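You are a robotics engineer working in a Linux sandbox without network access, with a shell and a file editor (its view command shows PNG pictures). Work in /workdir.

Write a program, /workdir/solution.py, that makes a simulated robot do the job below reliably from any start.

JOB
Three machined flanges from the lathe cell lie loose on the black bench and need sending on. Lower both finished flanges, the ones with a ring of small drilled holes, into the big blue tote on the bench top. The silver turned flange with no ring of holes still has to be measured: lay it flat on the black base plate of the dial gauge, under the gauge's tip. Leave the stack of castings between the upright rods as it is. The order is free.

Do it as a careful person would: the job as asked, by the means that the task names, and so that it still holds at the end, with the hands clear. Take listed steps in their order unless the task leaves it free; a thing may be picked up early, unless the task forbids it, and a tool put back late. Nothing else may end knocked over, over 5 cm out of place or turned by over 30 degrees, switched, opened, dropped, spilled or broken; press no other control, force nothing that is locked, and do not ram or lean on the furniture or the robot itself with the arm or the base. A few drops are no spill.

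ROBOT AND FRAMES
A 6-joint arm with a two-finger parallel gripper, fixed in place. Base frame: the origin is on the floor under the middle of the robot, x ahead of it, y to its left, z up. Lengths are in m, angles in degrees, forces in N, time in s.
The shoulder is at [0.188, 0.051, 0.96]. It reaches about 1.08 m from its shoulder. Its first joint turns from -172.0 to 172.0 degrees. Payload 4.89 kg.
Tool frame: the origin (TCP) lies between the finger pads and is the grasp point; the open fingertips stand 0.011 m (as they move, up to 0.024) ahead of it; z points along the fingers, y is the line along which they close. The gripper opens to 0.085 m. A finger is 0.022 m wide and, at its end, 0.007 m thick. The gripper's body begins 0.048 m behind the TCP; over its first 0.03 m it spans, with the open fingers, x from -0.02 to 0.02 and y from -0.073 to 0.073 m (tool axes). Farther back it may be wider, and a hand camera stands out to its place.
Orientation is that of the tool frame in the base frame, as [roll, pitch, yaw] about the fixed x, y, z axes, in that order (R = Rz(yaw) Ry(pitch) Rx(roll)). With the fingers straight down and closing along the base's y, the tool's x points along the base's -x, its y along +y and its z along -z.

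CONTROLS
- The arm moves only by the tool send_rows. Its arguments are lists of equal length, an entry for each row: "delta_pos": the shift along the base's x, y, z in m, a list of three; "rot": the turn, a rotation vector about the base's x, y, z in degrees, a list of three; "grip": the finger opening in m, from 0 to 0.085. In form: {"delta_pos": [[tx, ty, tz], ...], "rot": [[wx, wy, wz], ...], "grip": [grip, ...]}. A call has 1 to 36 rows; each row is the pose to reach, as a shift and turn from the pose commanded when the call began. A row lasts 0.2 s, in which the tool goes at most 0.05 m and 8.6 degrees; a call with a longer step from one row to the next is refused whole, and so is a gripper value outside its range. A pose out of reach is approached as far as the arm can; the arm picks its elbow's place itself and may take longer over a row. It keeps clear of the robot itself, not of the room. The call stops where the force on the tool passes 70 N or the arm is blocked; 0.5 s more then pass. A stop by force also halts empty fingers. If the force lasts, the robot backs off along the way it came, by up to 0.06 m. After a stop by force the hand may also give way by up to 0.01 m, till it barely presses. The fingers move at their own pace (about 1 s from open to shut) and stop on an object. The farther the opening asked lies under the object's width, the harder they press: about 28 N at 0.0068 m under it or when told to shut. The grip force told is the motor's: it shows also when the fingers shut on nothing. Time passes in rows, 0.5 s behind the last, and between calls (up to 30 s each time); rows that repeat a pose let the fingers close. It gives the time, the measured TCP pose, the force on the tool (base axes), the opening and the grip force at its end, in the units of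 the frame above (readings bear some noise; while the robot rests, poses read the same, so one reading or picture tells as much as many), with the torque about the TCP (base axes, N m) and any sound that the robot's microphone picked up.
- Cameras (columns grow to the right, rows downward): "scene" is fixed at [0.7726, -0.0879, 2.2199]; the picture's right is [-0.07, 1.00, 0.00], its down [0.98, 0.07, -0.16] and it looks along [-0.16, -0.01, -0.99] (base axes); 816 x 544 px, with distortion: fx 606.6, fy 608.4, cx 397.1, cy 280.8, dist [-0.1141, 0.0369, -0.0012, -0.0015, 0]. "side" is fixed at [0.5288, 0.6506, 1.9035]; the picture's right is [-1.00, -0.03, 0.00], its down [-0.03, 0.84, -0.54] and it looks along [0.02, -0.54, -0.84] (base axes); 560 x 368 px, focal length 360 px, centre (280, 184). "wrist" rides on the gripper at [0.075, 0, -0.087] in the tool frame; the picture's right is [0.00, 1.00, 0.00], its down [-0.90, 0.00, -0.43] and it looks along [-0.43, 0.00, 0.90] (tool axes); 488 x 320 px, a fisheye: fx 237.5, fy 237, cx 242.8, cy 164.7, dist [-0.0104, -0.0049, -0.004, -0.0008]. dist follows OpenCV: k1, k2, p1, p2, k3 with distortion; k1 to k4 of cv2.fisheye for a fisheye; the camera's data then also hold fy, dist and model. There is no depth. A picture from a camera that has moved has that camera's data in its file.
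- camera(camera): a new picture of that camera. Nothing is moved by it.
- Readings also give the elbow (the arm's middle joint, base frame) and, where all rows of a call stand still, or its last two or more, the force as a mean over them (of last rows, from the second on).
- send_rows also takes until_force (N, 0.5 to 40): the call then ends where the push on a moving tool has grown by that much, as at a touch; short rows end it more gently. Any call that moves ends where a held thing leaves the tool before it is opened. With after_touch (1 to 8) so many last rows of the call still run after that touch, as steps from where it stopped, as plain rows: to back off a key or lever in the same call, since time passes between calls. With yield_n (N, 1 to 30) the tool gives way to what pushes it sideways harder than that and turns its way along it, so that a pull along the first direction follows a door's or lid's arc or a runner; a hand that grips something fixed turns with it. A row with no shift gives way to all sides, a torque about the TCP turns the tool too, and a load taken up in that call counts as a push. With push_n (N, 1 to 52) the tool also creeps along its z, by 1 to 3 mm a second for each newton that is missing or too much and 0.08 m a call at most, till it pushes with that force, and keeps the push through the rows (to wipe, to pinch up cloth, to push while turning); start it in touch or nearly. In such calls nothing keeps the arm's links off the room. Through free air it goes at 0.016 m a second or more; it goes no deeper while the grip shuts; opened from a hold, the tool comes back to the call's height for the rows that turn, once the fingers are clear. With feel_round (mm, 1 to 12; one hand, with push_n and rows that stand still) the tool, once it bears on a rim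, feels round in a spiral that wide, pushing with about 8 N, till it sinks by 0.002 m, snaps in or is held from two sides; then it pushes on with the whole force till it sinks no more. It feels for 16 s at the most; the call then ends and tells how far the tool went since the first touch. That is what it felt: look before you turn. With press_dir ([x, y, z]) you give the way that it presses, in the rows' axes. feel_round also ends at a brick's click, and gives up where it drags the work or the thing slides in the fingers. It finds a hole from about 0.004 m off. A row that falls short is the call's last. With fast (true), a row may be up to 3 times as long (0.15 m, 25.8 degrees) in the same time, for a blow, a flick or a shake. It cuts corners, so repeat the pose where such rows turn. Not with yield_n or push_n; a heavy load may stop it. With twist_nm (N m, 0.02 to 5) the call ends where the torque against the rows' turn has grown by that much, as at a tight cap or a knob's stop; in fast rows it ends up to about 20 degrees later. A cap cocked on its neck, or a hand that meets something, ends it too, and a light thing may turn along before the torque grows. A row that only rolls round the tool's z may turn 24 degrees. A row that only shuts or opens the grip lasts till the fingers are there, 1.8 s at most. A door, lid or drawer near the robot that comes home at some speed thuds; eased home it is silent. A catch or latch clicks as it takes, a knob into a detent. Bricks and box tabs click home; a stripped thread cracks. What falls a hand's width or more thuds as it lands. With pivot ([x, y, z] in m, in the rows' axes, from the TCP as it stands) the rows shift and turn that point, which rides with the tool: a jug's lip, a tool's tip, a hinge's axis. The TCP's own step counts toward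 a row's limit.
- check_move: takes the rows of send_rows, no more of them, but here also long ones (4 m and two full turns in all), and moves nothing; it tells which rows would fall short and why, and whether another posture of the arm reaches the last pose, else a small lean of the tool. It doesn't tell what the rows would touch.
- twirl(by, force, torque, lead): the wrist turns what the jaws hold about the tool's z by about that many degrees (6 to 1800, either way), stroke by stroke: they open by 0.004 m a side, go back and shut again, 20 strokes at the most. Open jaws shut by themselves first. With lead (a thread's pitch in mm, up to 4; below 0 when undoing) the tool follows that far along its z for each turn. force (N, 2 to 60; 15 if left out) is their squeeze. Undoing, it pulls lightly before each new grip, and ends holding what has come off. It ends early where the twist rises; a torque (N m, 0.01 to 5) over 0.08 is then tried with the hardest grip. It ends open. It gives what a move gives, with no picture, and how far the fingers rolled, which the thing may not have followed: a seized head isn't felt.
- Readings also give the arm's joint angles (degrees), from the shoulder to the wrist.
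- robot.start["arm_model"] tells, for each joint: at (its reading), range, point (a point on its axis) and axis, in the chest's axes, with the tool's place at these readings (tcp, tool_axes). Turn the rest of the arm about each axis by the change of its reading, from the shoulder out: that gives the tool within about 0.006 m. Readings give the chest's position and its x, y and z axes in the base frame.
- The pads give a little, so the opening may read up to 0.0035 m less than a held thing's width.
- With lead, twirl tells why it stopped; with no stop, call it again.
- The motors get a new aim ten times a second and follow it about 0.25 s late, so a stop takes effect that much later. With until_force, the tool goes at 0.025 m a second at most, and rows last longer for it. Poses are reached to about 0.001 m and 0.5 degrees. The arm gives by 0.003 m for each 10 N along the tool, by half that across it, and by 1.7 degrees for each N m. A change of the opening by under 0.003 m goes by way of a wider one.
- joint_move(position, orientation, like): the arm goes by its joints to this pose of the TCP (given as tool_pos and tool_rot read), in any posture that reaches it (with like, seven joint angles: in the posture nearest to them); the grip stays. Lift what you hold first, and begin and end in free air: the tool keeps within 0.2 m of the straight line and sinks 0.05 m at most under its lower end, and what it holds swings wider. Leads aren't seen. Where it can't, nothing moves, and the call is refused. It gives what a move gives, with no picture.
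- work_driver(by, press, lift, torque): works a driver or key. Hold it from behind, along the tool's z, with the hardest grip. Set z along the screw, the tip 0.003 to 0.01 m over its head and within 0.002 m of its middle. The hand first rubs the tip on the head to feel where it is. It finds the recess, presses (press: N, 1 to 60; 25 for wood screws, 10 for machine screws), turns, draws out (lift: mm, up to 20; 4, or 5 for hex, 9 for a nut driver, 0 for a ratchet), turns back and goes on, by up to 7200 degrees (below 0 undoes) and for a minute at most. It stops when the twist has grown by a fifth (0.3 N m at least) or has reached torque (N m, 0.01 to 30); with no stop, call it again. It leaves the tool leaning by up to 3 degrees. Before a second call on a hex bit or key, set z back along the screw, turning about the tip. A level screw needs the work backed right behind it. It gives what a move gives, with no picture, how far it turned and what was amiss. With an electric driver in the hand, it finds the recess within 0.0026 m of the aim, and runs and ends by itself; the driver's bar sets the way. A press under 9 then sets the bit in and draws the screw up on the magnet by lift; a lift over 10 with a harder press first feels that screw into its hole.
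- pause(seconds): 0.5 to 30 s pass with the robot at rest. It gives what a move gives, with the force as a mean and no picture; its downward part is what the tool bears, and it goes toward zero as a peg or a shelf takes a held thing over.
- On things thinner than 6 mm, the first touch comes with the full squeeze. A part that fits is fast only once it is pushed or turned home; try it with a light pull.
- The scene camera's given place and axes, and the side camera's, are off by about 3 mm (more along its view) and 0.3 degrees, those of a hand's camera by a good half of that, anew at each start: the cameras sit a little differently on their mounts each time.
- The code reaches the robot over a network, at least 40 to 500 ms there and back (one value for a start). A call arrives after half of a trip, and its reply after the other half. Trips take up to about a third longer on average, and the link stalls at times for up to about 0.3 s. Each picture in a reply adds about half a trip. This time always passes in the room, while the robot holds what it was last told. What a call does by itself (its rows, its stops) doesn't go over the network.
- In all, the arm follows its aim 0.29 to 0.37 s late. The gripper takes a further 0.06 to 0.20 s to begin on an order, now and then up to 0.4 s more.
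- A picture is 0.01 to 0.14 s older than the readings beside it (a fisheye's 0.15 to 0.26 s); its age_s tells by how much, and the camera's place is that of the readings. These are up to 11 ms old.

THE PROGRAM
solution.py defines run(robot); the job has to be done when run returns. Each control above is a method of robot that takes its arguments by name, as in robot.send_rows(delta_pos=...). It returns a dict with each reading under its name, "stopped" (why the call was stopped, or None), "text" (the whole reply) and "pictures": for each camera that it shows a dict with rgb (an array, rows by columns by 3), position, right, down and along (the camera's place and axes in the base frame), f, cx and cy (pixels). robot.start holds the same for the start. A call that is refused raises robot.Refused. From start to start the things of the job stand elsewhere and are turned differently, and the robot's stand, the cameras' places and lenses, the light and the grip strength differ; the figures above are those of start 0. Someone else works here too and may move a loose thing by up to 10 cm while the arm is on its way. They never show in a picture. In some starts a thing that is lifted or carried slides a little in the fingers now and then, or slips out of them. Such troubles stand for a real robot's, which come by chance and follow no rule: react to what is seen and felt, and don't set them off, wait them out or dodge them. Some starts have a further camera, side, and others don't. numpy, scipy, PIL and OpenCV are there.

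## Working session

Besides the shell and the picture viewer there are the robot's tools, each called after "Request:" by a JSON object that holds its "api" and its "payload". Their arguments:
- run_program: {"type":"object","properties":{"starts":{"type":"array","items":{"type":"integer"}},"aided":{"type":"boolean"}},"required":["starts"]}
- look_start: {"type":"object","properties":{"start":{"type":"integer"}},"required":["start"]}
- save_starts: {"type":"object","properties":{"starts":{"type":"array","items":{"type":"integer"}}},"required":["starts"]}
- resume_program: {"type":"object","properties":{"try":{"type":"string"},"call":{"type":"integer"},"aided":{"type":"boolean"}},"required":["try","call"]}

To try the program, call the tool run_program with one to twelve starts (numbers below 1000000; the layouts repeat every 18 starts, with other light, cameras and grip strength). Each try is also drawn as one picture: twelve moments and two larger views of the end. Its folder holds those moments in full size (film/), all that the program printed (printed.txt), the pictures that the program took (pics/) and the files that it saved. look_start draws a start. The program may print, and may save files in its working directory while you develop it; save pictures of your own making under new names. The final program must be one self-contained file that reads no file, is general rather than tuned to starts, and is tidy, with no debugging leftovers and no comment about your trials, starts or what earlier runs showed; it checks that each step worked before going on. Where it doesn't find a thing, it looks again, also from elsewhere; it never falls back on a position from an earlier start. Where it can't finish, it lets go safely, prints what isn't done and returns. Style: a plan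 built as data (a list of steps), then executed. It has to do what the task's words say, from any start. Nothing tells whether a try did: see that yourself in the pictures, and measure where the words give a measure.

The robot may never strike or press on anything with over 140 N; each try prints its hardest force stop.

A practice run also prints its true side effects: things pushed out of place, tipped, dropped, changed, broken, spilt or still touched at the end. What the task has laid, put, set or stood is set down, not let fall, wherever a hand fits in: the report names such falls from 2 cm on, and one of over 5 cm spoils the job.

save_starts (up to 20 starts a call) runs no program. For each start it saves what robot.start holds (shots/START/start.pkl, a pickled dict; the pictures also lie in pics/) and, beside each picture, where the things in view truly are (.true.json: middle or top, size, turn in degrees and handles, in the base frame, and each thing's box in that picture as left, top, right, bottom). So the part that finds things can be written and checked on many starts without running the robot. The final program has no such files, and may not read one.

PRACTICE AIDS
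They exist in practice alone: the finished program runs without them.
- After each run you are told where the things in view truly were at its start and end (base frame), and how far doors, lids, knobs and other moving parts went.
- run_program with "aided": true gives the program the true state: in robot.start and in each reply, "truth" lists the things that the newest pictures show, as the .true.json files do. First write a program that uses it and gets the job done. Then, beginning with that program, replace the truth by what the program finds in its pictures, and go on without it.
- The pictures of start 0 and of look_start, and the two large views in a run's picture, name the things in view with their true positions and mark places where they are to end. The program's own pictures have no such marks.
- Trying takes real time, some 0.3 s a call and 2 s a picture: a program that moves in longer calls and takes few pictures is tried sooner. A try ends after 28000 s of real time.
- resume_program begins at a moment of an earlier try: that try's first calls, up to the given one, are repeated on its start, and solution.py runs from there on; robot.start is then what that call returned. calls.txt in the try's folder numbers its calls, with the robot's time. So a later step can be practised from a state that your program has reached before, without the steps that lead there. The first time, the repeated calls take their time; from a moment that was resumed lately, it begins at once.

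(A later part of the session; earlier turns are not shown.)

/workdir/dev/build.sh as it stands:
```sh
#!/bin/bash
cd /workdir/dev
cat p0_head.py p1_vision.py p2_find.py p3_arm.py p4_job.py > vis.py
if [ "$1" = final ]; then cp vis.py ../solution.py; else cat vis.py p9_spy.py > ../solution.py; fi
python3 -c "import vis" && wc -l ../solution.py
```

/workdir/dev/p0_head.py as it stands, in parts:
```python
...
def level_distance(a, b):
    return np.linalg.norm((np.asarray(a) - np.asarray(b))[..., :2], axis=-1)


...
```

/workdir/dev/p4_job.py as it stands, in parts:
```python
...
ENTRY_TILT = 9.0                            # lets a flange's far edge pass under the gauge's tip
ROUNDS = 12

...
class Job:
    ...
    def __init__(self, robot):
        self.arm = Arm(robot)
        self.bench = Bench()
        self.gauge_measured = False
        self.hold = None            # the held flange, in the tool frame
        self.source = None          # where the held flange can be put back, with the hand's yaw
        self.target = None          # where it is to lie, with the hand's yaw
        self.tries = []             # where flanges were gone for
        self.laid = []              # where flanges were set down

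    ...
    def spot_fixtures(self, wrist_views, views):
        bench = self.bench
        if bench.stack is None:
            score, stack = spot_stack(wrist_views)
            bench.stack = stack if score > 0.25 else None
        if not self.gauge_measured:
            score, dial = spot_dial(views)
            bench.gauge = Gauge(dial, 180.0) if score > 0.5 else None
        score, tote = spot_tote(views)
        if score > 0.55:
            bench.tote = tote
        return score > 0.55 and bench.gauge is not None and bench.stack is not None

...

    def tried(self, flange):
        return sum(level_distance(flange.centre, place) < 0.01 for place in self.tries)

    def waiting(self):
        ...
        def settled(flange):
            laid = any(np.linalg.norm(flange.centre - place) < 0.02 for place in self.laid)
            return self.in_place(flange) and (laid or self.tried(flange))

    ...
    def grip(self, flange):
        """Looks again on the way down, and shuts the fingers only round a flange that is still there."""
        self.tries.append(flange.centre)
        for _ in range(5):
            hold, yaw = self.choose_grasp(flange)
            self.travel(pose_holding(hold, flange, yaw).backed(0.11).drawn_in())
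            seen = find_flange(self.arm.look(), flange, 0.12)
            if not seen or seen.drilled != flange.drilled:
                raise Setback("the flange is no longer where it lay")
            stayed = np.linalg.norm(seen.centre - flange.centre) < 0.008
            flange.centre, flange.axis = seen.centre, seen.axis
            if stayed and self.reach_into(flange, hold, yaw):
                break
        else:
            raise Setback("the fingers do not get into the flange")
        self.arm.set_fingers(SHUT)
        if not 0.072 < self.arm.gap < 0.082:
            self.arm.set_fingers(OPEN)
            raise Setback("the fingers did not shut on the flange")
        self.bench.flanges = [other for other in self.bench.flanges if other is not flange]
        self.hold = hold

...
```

```bash
cd /workdir; grep -n -B7 "SETBACK" runs/007_start0/log.txt | grep -v fit_flange | sed 's/\[(.dri.*//' | cut -c1-210; echo; grep -n -B9 "SETBACK" runs/007_start2/log.txt | grep -v fit_flange | sed 's/\[(.dri.*//' | cut -c1-210
```

```text
60-#33 74.4 grip>reach_into n6 [0.6151, -0.1497, 0.9014] [-180.0, 0.2, 136.4] e[0.1, -0.1, 0.3] F[0.4, -0.6, 0.2] gap 0.0852 0.2 
61-#34 77.5 grip>reach_into n12g [0.6151, -0.1496, 0.867] [179.7, -0.2, 136.4] e[0.1, -0.0, -0.1] F[0.8, 0.2, 0.3] gap 0.0852 0.0 
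62-#35 pic 15 wrist grip>reach_into 
64-#36 79.1 grip n2 [0.6151, -0.1491, 0.8669] [179.8, -0.3, 136.2] e[0.0, 0.5, -0.1] F[-0.2, -0.3, 2.7] gap 0.0778 27.7 
65-#37 81.5 lift n8 [0.6148, -0.149, 0.9212] [-180.0, -0.1, 136.3] e[-0.3, 0.1, -0.7] F[-0.3, 0.3, -0.5] gap 0.0 20.1 stopped in row 8: the held thing left the tool; the commanded pose is 
66:SETBACK the flange slipped out of the fingers
--
164-#95 197.2 grip>reach_into n6 [0.6209, -0.6448, 0.9003] [180.0, -0.3, -84.9] e[0.3, -0.4, -0.4] F[1.2, -0.9, 0.2] gap 0.0855 0.1 
165-#96 200.2 grip>reach_into n12g [0.6206, -0.6435, 0.8669] [180.0, 0.3, -85.4] e[0.0, 0.9, 0.2] F[0.5, -0.2, 0.3] gap 0.0855 0.0 
166-#97 pic 40 wrist grip>reach_into 
168-#98 201.9 grip n2 [0.6203, -0.6434, 0.8674] [180.0, 0.2, -85.4] e[-0.3, 0.1, 0.5] F[-1.1, 1.6, 1.0] gap 0.0781 27.7 
169-#99 204.4 lift n8 [0.6202, -0.6439, 0.9215] [-179.9, 0.1, -85.4] e[-0.1, -0.5, -0.9] F[-0.5, -0.4, -0.2] gap 0.0009 0.8 stopped in row 8: the held thing left the tool; the commanded pose is 
170:SETBACK the flange slipped out of the fingers
--
267-#156 324.7 grip n2 [0.6209, -0.6411, 0.8676] [-179.8, 0.0, -85.0] e[0.0, 0.0, 0.9] F[-0.1, 0.9, 4.5] gap 0.0776 27.2 
268-#157 327.0 lift n8 [0.6203, -0.6416, 0.9205] [180.0, 0.0, -85.0] e[-0.6, -0.5, -2.1] F[0.0, 0.0, -7.2] gap 0.0776 27.3 
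269-#158 pic 64 wrist lift>measure_hold 
271-    hold [0.6, -50.5, -14.3] [-0.0, -0.4]
272-#159 329.2 carry_to_gauge>travel n6 [0.6212, -0.6414, 0.9332] [180.0, 0.0, -85.0] e[0.9, 0.2, 0.8] F[-0.3, 0.2, -6.3] gap 0.0776 27.4 
273-#160 331.5 carry_to_gauge>travel n17 [0.6245, -0.4367, 0.933] [-179.5, -0.1, -86.9] e[-71.2, -231.3, 0.6] F[0.8, 0.4, 0.5] gap 0.0 7.9 stopped in row 9: the held thing left the tool; the commanded pose is 
274:SETBACK the flange slipped out of the fingers
--
331-#199 406.8 grip>reach_into n6 [0.5875, -0.5512, 0.901] [180.0, 0.0, -93.5] e[-0.4, -0.9, 0.1] F[0.2, 0.2, -0.1] gap 0.085 0.0 
332-#200 409.8 grip>reach_into n12g [0.5884, -0.5492, 0.867] [-180.0, 0.0, -93.0] e[0.5, 1.1, 0.1] F[0.5, 0.2, 0.1] gap 0.085 0.0 
333-#201 pic 82 wrist grip>reach_into 
335-#202 412.1 grip n2 [0.5879, -0.5501, 0.8672] [-180.0, 0.0, -93.0] e[-0.5, -0.9, 0.2] F[1.0, -1.9, 0.2] gap 0.0776 26.8 
336-#203 414.5 lift n8 [0.5886, -0.5496, 0.9216] [-180.0, -0.3, -93.1] e[0.7, 0.5, -0.6] F[0.3, -1.5, 0.1] gap 0.0025 1.1 stopped in row 8: the held thing left the tool; the commanded pose is 
337:SETBACK the flange slipped out of the fingers
--
398-#245 494.3 grip n2 [0.5811, -0.5471, 0.8672] [-179.9, -0.1, -93.4] e[-0.3, 0.4, 0.9] F[2.2, -0.4, 1.4] gap 0.0777 27.2 
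399-#246 496.5 lift n8 [0.581, -0.547, 0.9209] [179.9, -0.1, -93.4] e[-0.1, 0.1, -1.3] F[0.9, 0.4, -6.7] gap 0.0777 27.4 
400-#247 pic 101 wrist lift>measure_hold 
402-    hold [-0.9, -50.7, -14.9] [-0.1, -0.4]
403-#248 498.8 carry_to_gauge>travel n6 [0.5808, -0.5469, 0.9316] [179.9, -0.1, -93.4] e[-0.2, 0.1, -0.1] F[-0.8, -1.1, -7.7] gap 0.0777 28.0 
404-#249 501.4 carry_to_gauge>travel n14 [0.6681, -0.2901, 0.9323] [-179.7, -0.3, -90.0] e[-27.5, -83.2, 0.6] F[0.6, 0.0, 0.5] gap 0.0002 12.5 stopped in row 11: the held thing left the tool; the commanded pose
405:SETBACK the flange slipped out of the fingers

124-#69 145.3 grip n2 [0.625, -0.2452, 0.8671] [-179.5, 0.1, 119.2] e[-0.3, 0.5, 0.4] F[0.5, 1.2, 0.2] gap 0.0783 24.6 
125-#70 147.6 lift n8 [0.6239, -0.2461, 0.9217] [-179.5, -0.2, 119.2] e[-1.1, -0.9, -0.4] F[-0.2, 0.2, -7.2] gap 0.0783 24.5 
126-#71 pic 29 wrist lift>measure_hold 
128-    hold [-1.2, -49.2, -14.8] [-0.4, -0.7]
129-    choose_tote_spot -> (F([604.8, 201.9, 886.0] t0.0), -72.901) [0.2s]
130-#72 151.0 carry_to_tote>travel n10 [0.6256, -0.2454, 1.0894] [-179.5, -0.2, 119.2] e[1.7, 0.7, -0.2] F[0.7, -0.4, -7.0] gap 0.0783 24.7 
131-#73 153.9 carry_to_tote>travel n18 [0.6559, 0.0615, 1.0897] [-179.4, 0.6, 111.7] e[-20.0, -196.2, 0.1] F[-0.4, 3.0, 0.3] gap 0.0 11.3 stopped in row 12: the held thing left the tool; the commanded pose is h
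132:SETBACK the flange slipped out of the fingers
```

```bash
cd /workdir; for s in 0 2 3 6; do echo == $s; grep -E "hold \[|SETBACK|choose_grasp" runs/007_start$s/log.txt | cut -c1-75 | sed 's/    hold//' | tr '\n' ';' | fold -w 220; echo; done
```

```text
== 0
    choose_grasp -> (F([0.0, -49.7, -15.0] t180.0 D), -43.646) [0.2s];SETBACK the flange slipped out of the fingers;    choose_grasp -> (F([0.0, -49.7, -15.0] t180.0 D), -47.546) [0.4s];#71 pic 29 wrist lift>measure_hold
 [('dri', [0.584, -0.182, 0.866], 0), ('f; [-1.7, -50.0, -14.6] [-0.2, -0.1];#74 pic 30 wrist carry_to_tote>measure_hold [('dri', [0.584, -0.182, 0.866]; [-2.3, -50.0, -14.6] [-0.2, -0.1];#79 pic 33 wrist carry_to_tote>e
ase_to>measure_hold [('dri', [0.584, -0.182; [-2.3, -50.5, -6.7] [-1.3, -4.0];#81 pic 34 wrist carry_to_tote>ease_to>measure_hold [('dri', [0.584, -0.182; [-2.5, -50.5, -6.6] [-1.5, -4.0];#83 pic 35 wrist bring_over_spot
>ease_to>measure_hold [('dri', [0.584, -0.1; [-2.8, -50.5, -6.4] [-1.4, -4.0];#85 pic 36 wrist set_down>measure_hold [('dri', [0.584, -0.182, 0.866], 0),; [-2.5, -50.5, -6.4] [-1.4, -4.0];    choose_grasp -> (F([0.0, -49
.7, -15.0] t180.0), 94.922) [0.2s];SETBACK the flange slipped out of the fingers;    choose_grasp -> (F([0.0, -49.7, -15.0] t180.0 D), -43.154) [0.3s];#132 pic 53 wrist lift>measure_hold [('dri', [0.584, -0.184, 0.919], 
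0), ('; [-2.6, -50.1, -13.8] [-0.4, 0.0];#135 pic 54 wrist carry_to_tote>measure_hold [('dri', [0.613, 0.293, 1.081]; [-2.2, -51.4, -6.5] [-1.4, -3.8];#139 pic 57 wrist carry_to_tote>ease_to>measure_hold [('dri', [0.612,
 0.294; [-2.4, -51.5, -6.2] [-1.5, -4.1];#141 pic 58 wrist bring_over_spot>ease_to>measure_hold [('dri', [0.641, 0.3; [-2.5, -51.5, -6.2] [-1.5, -4.1];#143 pic 59 wrist set_down>measure_hold [('dri', [0.64, 0.332, 0.87],
 1), (; [-2.5, -51.7, -6.3] [-1.4, -4.0];    choose_grasp -> (F([0.0, -49.7, -15.0] t180.0), 95.084) [0.2s];#158 pic 64 wrist lift>measure_hold [('dri', [0.64, 0.332, 0.87], 0), ('fin; [0.6, -50.5, -14.3] [-0.0, -0.4];SE
TBACK the flange slipped out of the fingers;    choose_grasp -> (F([0.0, -49.7, -15.0] t180.0), 86.585) [0.4s];SETBACK the flange slipped out of the fingers;    choose_grasp -> (F([0.0, -49.7, -15.0] t180.0), 86.327) [0.
2s];#247 pic 101 wrist lift>measure_hold [('dri', [0.64, 0.332, 0.87], 0), ('fi; [-0.9, -50.7, -14.9] [-0.1, -0.4];SETBACK the flange slipped out of the fingers;    choose_grasp -> (F([0.0, -49.7, -15.0] t180.0), 93.933)
 [0.3s];#293 pic 120 wrist lift>measure_hold [('dri', [0.64, 0.332, 0.87], 0), ('fi; [-0.2, -51.0, -15.2] [0.2, -0.1];#296 pic 121 wrist carry_to_gauge>measure_hold [('dri', [0.64, 0.332, 0.87]; [-0.1, -50.6, -14.9] [0.1
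, -0.2];#298 pic 122 wrist slide_under_tip>ease_to>measure_hold [('dri', [0.64, 0.3; [-0.7, -51.0, -11.4] [-0.1, -1.9];#300 pic 123 wrist slide_under_tip>ease_to>measure_hold [('dri', [0.64, 0.3; [-0.6, -51.2, -11.5] [0.
0, -1.9];#302 pic 124 wrist slide_under_tip>ease_to>measure_hold [('dri', [0.64, 0.3; [-0.4, -51.3, -11.4] [-0.0, -1.9];#305 pic 125 wrist slide_under_tip>ease_to>measure_hold [('dri', [0.64, 0.3; [-0.8, -51.1, -6.3] [-0
.4, -3.2];#308 pic 126 wrist slide_under_tip>ease_to>measure_hold [('dri', [0.64, 0.3; [-1.2, -51.0, -6.2] [-0.3, -3.3];#310 pic 127 wrist slide_under_tip>ease_to>measure_hold [('dri', [0.64, 0.3; [-0.9, -51.2, -6.2] [-0
.4, -3.2];#312 pic 128 wrist slide_under_tip>ease_to>measure_hold [('dri', [0.64, 0.3; [-0.8, -50.8, -6.2] [-0.4, -3.3];#314 pic 129 wrist set_down>measure_hold [('dri', [0.64, 0.332, 0.87], 0), ; [-1.0, -51.2, -6.3] [-0
.4, -3.3];
== 2
    choose_grasp -> (F([0.0, 49.7, -15.0] t180.0 D), -52.404) [0.3s];    choose_grasp -> (F([0.0, 49.7, -15.0] t180.0 D), -52.325) [0.3s];#45 pic 18 wrist lift>measure_hold [('dri', [0.531, -0.049, 0.92], 0), ('fi; [-2.7
, 51.8, -13.3] [-0.2, 0.5];#48 pic 19 wrist carry_to_tote>measure_hold [('dri', [0.677, 0.325, 1.079],; [-2.8, 52.5, -2.1] [0.1, 8.4];#52 pic 22 wrist carry_to_tote>ease_to>measure_hold [('dri', [0.676, 0.324,; [-2.8, 52
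.4, -2.0] [0.1, 8.4];#54 pic 23 wrist bring_over_spot>ease_to>measure_hold [('dri', [0.701, 0.36; [-2.8, 52.7, -2.4] [0.2, 8.4];#56 pic 24 wrist set_down>measure_hold [('dri', [0.701, 0.363, 0.87], 0), (; [-3.2, 52.9, -2
.0] [0.2, 8.3];    choose_grasp -> (F([0.0, -49.7, -15.0] t180.0 D), -60.587) [0.3s];#71 pic 29 wrist lift>measure_hold [('dri', [0.701, 0.364, 0.87], 0), ('fin; [-1.2, -49.2, -14.8] [-0.4, -0.7];SETBACK the flange slipp
ed out of the fingers;    choose_grasp -> (F([0.0, 49.7, -15.0] t180.0 D), -49.273) [0.3s];#105 pic 42 wrist lift>measure_hold [('dri', [0.701, 0.364, 0.87], 0), ('fi; [-0.6, 52.2, -14.6] [-0.5, 0.3];#108 pic 43 wrist ca
rry_to_tote>measure_hold [('dri', [0.701, 0.364, 0.87],; [0.8, 51.6, -9.8] [-0.5, 2.6];#112 pic 46 wrist carry_to_tote>ease_to>measure_hold [('dri', [0.701, 0.364; [1.3, 52.0, -5.5] [0.5, 5.4];#114 pic 47 wrist carry_to_
tote>ease_to>measure_hold [('dri', [0.701, 0.364; [1.1, 51.8, -5.7] [0.5, 5.3];#116 pic 48 wrist bring_over_spot>ease_to>measure_hold [('dri', [0.701, 0.3; [1.0, 52.0, -5.6] [0.4, 5.4];#118 pic 49 wrist set_down>measure_
hold [('dri', [0.701, 0.364, 0.87], 0), ; [1.1, 51.8, -5.2] [0.5, 5.5];    choose_grasp -> (F([0.0, -49.7, -15.0] t180.0), 92.253) [0.3s];#133 pic 54 wrist lift>measure_hold [('dri', [0.701, 0.364, 0.87], 0), ('fi; [-0.2
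, -50.1, -13.6] [-0.3, -0.6];#136 pic 55 wrist carry_to_gauge>measure_hold [('dri', [0.701, 0.364, 0.87]; [-0.8, -50.7, -7.0] [-0.1, -4.6];#138 pic 56 wrist slide_under_tip>ease_to>measure_hold [('dri', [0.701, 0.3; [-0.
6, -51.0, -7.3] [-0.1, -4.6];#140 pic 57 wrist slide_under_tip>ease_to>measure_hold [('dri', [0.701, 0.3; [-0.5, -51.0, -7.4] [-0.1, -4.6];#142 pic 58 wrist slide_under_tip>ease_to>measure_hold [('dri', [0.701, 0.3; [-0.
7, -50.8, -7.2] [-0.2, -4.6];#144 pic 59 wrist slide_under_tip>ease_to>measure_hold [('dri', [0.701, 0.3; [-0.6, -50.7, -7.3] [-0.2, -4.6];#146 pic 60 wrist set_down>measure_hold [('dri', [0.701, 0.364, 0.87], 0), ; [-0.
2, -51.0, -7.1] [-0.3, -4.7];
== 3
    choose_grasp -> (F([0.0, -49.7, -15.0] t180.0 D), -46.443) [0.2s];#38 pic 16 wrist lift>measure_hold [('dri', [0.631, -0.137, 0.92], 0), ('fi; [-1.8, -50.0, -14.5] [-0.0, -0.7];#41 pic 17 wrist carry_to_tote>measure_
hold [('dri', [0.678, 0.257, 1.087],; [-1.9, -50.2, -14.1] [-0.0, -0.7];#45 pic 20 wrist carry_to_tote>ease_to>measure_hold [('dri', [0.678, 0.257,; [-2.1, -49.9, -14.1] [-0.1, -0.7];#47 pic 21 wrist bring_over_spot>ease
_to>measure_hold [('dri', [0.66, 0.215; [-1.9, -50.1, -13.5] [-0.0, -0.8];#49 pic 22 wrist set_down>measure_hold [('dri', [0.659, 0.214, 0.87], 0), (; [-1.6, -50.2, -13.6] [-0.0, -0.8];    choose_grasp -> (F([0.0, -49.7,
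 -15.0] t180.0 D), -38.799) [0.3s];#64 pic 27 wrist lift>measure_hold [('dri', [0.659, 0.214, 0.87], 0), ('fin; [0.6, -49.8, -14.8] [-0.0, -0.0];#67 pic 28 wrist carry_to_tote>measure_hold [('dri', [0.659, 0.214, 0.87], 
; [-0.2, -50.5, -15.4] [0.2, 0.4];#71 pic 31 wrist carry_to_tote>ease_to>measure_hold [('dri', [0.659, 0.214,; [0.2, -50.3, -15.1] [0.1, -0.0];#73 pic 32 wrist bring_over_spot>ease_to>measure_hold [('dri', [0.659, 0.21; 
[-0.0, -50.2, -15.1] [0.1, -0.1];#75 pic 33 wrist set_down>measure_hold [('dri', [0.659, 0.214, 0.87], 0), (; [0.2, -50.4, -14.9] [0.2, -0.1];    choose_grasp -> (F([0.0, -49.7, -15.0] t180.0), 91.114) [0.4s];#90 pic 38 
wrist lift>measure_hold [('dri', [0.659, 0.214, 0.87], 0), ('fin; [0.3, -50.5, -15.1] [0.1, -0.5];#93 pic 39 wrist carry_to_gauge>measure_hold [('dri', [0.659, 0.214, 0.87],; [0.3, -50.6, -15.0] [0.1, -0.4];#95 pic 40 wr
ist slide_under_tip>ease_to>measure_hold [('dri', [0.659, 0.21; [0.1, -50.6, -14.9] [0.0, -0.4];#97 pic 41 wrist slide_under_tip>ease_to>measure_hold [('dri', [0.659, 0.21; [0.3, -50.7, -15.2] [0.1, -0.4];#99 pic 42 wris
t slide_under_tip>ease_to>measure_hold [('dri', [0.659, 0.21; [0.5, -50.5, -15.2] [-0.0, -0.5];#101 pic 43 wrist slide_under_tip>ease_to>measure_hold [('dri', [0.659, 0.2; [0.5, -50.4, -15.1] [0.1, -0.4];#103 pic 44 wris
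t set_down>measure_hold [('dri', [0.659, 0.214, 0.87], 0), ; [0.2, -50.4, -15.2] [0.0, -0.4];
== 6
    choose_grasp -> (F([0.0, 49.7, -15.0] t180.0 D), -50.888) [0.3s];#38 pic 16 wrist lift>measure_hold [('dri', [0.631, -0.185, 0.92], 1), ('fi; [0.6, 50.4, -14.4] [-0.1, 0.3];#41 pic 17 wrist carry_to_tote>measure_hold
 [('dri', [0.726, 0.136, 1.09], ; [0.6, 50.4, -14.4] [-0.3, 0.5];#45 pic 20 wrist carry_to_tote>ease_to>measure_hold [('dri', [0.729, 0.135,; [0.6, 51.0, -14.5] [-0.2, 0.4];#47 pic 21 wrist bring_over_spot>ease_to>measur
e_hold [('dri', [0.774, 0.13; [0.4, 50.6, -14.9] [-0.4, 0.5];#49 pic 22 wrist set_down>measure_hold [('dri', [0.774, 0.131, 0.87], 0), (; [0.8, 50.7, -14.3] [-0.2, 0.5];    choose_grasp -> (F([0.0, -49.7, -15.0] t180.0 D
), -46.465) [0.3s];#64 pic 27 wrist lift>measure_hold [('dri', [0.774, 0.131, 0.87], 0), ('fin; [-1.9, -50.7, -14.5] [-0.5, -0.2];#67 pic 28 wrist carry_to_tote>measure_hold [('dri', [0.774, 0.131, 0.87], ; [-2.7, -51.0,
 -14.2] [-0.1, -0.2];#71 pic 31 wrist carry_to_tote>ease_to>measure_hold [('dri', [0.774, 0.131,; [-2.4, -51.2, -14.2] [-0.3, -0.2];#73 pic 32 wrist bring_over_spot>ease_to>measure_hold [('dri', [0.774, 0.13; [-2.1, -51.
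1, -14.0] [-0.2, -0.3];#75 pic 33 wrist set_down>measure_hold [('dri', [0.774, 0.131, 0.87], 0), (; [-2.1, -51.3, -14.3] [-0.1, -0.2];    choose_grasp -> (F([0.0, -49.7, -15.0] t180.0), 94.173) [0.2s];    choose_grasp ->
 (F([0.0, -49.7, -15.0] t180.0), 94.242) [0.2s];    choose_grasp -> (F([0.0, -49.7, -15.0] t180.0), 85.974) [0.3s];#96 pic 41 wrist lift>measure_hold [('dri', [0.774, 0.131, 0.87], 0), ('fin; [0.6, -50.2, -14.2] [-0.5, -
0.1];#99 pic 42 wrist carry_to_gauge>measure_hold [('dri', [0.774, 0.131, 0.87],; [0.4, -50.2, -13.7] [-0.4, -0.0];#101 pic 43 wrist slide_under_tip>ease_to>measure_hold [('dri', [0.774, 0.1; [0.2, -50.2, -13.6] [-0.3, 0
.0];#103 pic 44 wrist slide_under_tip>ease_to>measure_hold [('dri', [0.774, 0.1; [0.4, -50.4, -13.6] [-0.3, -0.1];#105 pic 45 wrist slide_under_tip>ease_to>measure_hold [('dri', [0.774, 0.1; [0.5, -50.3, -13.7] [-0.3, -0
.0];#107 pic 46 wrist slide_under_tip>ease_to>measure_hold [('dri', [0.774, 0.1; [0.6, -50.4, -13.7] [-0.2, -0.1];#109 pic 47 wrist set_down>measure_hold [('dri', [0.774, 0.131, 0.87], 0), ; [0.5, -50.4, -13.6] [-0.3, -0
.2];
```

View /workdir/runs/007_start0/film.png

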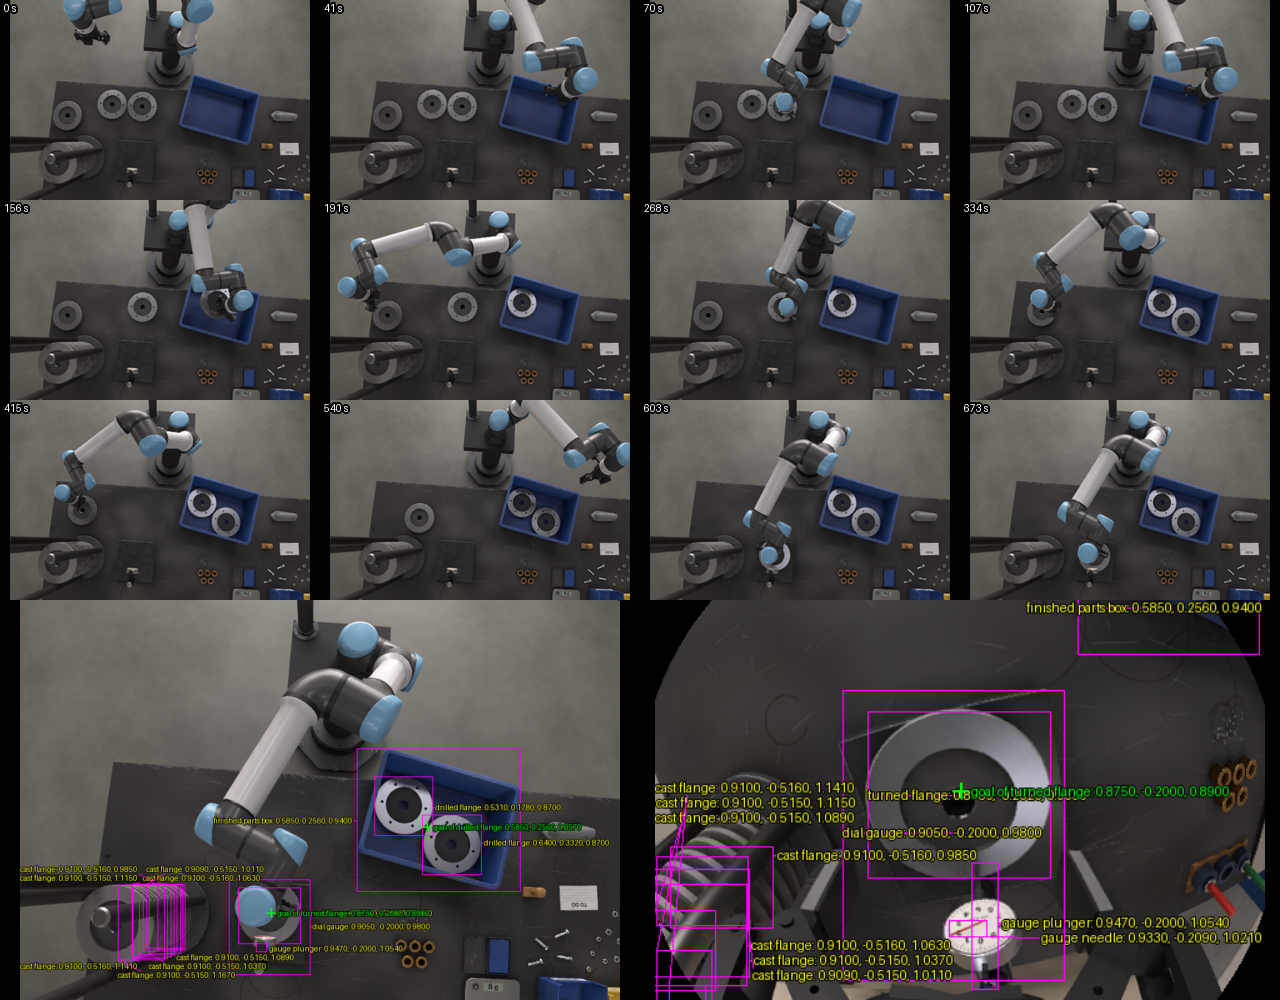

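```bash
cd /workdir/dev; cat > ed.py <<'EOF'
def sub(f,a,b):
    s=open(f).read(); assert s.count(a)==1,(f,a,s.count(a)); open(f,'w').write(s.replace(a,b))
EOF
python3 - <<'EOF'
from ed import sub
sub('p4_job.py','''        if score > 0.55:
            bench.tote = tote
        return score > 0.55 and''','''        if score > 0.3:
            bench.tote = tote
        return score > 0.3 and''')
sub('p4_job.py','ROUNDS = 12','ROUNDS = 30')
sub('p4_job.py','self.tries = []             # where flanges were gone for','self.missed = []            # where a flange could not be gripped')
sub('p4_job.py','''    def tried(self, flange):
        return sum(level_distance(flange.centre, place) < 0.01 for place in self.tries)''','''    def misses(self, flange):
        return sum(level_distance(flange.centre, place) < 0.01 for place in self.missed)''')
s=open('p4_job.py').read().replace('self.tried(','self.misses('); open('p4_job.py','w').write(s)
sub('p4_job.py','self.tries.append(flange.centre)','self.missed.append(flange.centre)')
sub('p4_job.py','''        self.bench.flanges = [other for other in self.bench.flanges if other is not flange]
''','''        self.missed.pop()
        self.bench.flanges = [other for other in self.bench.flanges if other is not flange]
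''')
EOF
./build.sh; cd ..; grep -A75 "SETBACK" runs/007_start2/log.txt | grep -E "pic 3[01] |fit_flange|hole|waiting" | cut -c1-200 | head -20; grep -h -E "fit_tote|calibrate_mount|spot_dial|spot_stack|fit_gauge" runs/007_start*/log.txt | cut -c1-110 | awk '{printf "%s |", $0} END {print ""}' | sed 's/    //g' | fold -w 250
```

```text
1233 ../solution.py
#78 pic 30 wrist survey>look_from [('dri', [0.701, 0.364, 0.87], 0), ('fin', [0.654, 0.283, 0.94], 0), ('dri', [0.671, -0.072, 0.866], 0), ('tur', [0.545, -0.519, 0.866], 0)]
#80 pic 31 wrist survey>look_from [('dri', [0.701, 0.364, 0.87], 0), ('fin', [0.654, 0.283, 0.94], 0), ('dri', [0.671, -0.072, 0.866], 0), ('tur', [0.545, -0.519, 0.866], 0)]
    fit_flange -> (F([671.1, -73.0, 882.4] t0.8), 0.912) [0.1s]
    fit_flange -> (F([671.3, -72.8, 883.0] t0.0), 1.000) [0.0s]
    hole_evidence -> 1.000 [0.0s]
    fit_flange -> (F([700.8, 362.1, 888.4] t2.2), 0.900) [0.0s]
    hole_evidence -> 1.000 [0.0s]
    fit_flange -> (F([545.2, -519.2, 883.2] t0.6), 0.992) [0.0s]
    fit_flange -> (F([545.0, -519.4, 883.2] t0.0), 1.000) [0.0s]
    hole_evidence -> 0.011 [0.0s]
    waiting -> (F([671.3, -72.8, 883.0] t0.0 D), F([545.0, -519.4, 883.2] t0.0)) [0.0s]
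    fit_flange -> (F([672.4, -73.0, 882.8] t0.4), 0.963) [0.1s]
    fit_flange -> (F([672.3, -73.0, 882.6] t0.0), 0.995) [0.0s]
    hole_evidence -> 1.000 [0.0s]
    fit_flange -> (F([673.1, -72.7, 882.7] t0.0 D), 0.966) [0.1s]
    fit_flange -> (F([673.1, -72.6, 883.0] t0.0 D), 0.872) [0.0s]
    fit_flange -> (F([676.3, -71.8, 936.3] t0.5 D), 0.909) [0.1s]
    fit_flange -> (F([631.5, 239.3, 1100.3] t2.4 D), 0.826) [0.1s]
    fit_flange -> (F([630.0, 242.6, 937.9] t2.9 D), 0.737) [0.1s]
    fit_flange -> (F([628.8, 242.1, 940.9] t0.3 D), 0.713) [0.1s]
spot_stack -> (0.811, [0.91, -0.524, 0.85]) [3.1s] |spot_dial -> (0.785, [0.932, -0.198, 1.019]) [1.1s] |calibrate_mount -> [0.0011, -0.0006, 0.0026, 0.0011, -0.0014, -0.0002] [0.2s] |fit_tote -> (T([585.4, 255.3] 77.8), 0.833) [0.0s] |fit_gauge -> (
G([876.1, -202.1] 181.2), 0.774) [0.3s] |fit_tote -> (T([585.5, 254.9] 77.7), 0.800) [0.0s] |fit_tote -> (T([585.2, 251.0] 78.4), 1.050) [0.1s] |fit_tote -> (T([585.7, 254.9] 77.7), 0.817) [0.0s] |fit_tote -> (T([585.1, 251.1] 78.1), 0.917) [0.1s] |f
it_tote -> (T([585.3, 254.9] 77.8), 0.833) [0.0s] |fit_tote -> (T([585.3, 255.5] 77.8), 0.833) [0.0s] |fit_tote -> (T([585.6, 254.9] 77.8), 0.833) [0.0s] |fit_tote -> (T([585.5, 255.1] 77.8), 0.833) [0.0s] |spot_stack -> (0.732, [0.91, -0.412, 0.85])
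 [3.1s] |spot_dial -> (0.713, [0.932, -0.102, 1.019]) [1.2s] |calibrate_mount -> [0.0001, -0.0006, -0.003, -0.0013, 0.002, 0.0009] [0.2s] |fit_tote -> (T([653.9, 282.7] 81.8), 0.833) [0.0s] |fit_gauge -> (G([876.0, -100.8] 180.5), 0.824) [0.2s] |fit_
tote -> (T([653.2, 278.5] 81.3), 1.133) [0.1s] |fit_tote -> (T([654.1, 282.6] 81.8), 0.833) [0.0s] |fit_tote -> (T([652.7, 279.3] 81.1), 1.133) [0.1s] |fit_tote -> (T([654.2, 282.5] 81.8), 0.833) [0.0s] |spot_stack -> (0.696, [0.958, -0.468, 0.85]) [
3.8s] |spot_dial -> (0.900, [0.986, -0.15, 1.019]) [1.2s] |calibrate_mount -> [0.0005, 0.0008, -0.0007, 0.0015, -0.0004, 0.0] [0.2s] |fit_tote -> (T([700.2, 300.4] 41.3), 0.833) [0.0s] |fit_gauge -> (G([927.0, -150.6] 180.8), 0.874) [0.2s] |fit_tote 
-> (T([700.7, 299.3] 41.1), 1.317) [0.1s] |fit_tote -> (T([699.8, 298.8] 41.2), 1.367) [0.1s] |spot_stack -> (0.757, [0.958, -0.516, 0.85]) [3.0s] |spot_dial -> (0.848, [0.986, -0.204, 1.019]) [1.1s] |calibrate_mount -> [-0.0012, 0.0004, 0.0005, -0.0
, 0.0011, 0.0001] [0.2s] |fit_tote -> (T([680.9, 141.4] 15.9), 0.817) [0.0s] |fit_gauge -> (G([924.8, -201.3] 180.8), 0.914) [0.3s] |fit_tote -> (T([680.3, 138.3] 15.5), 1.350) [0.1s] |fit_tote -> (T([680.2, 138.5] 15.6), 1.300) [0.1s] |
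```

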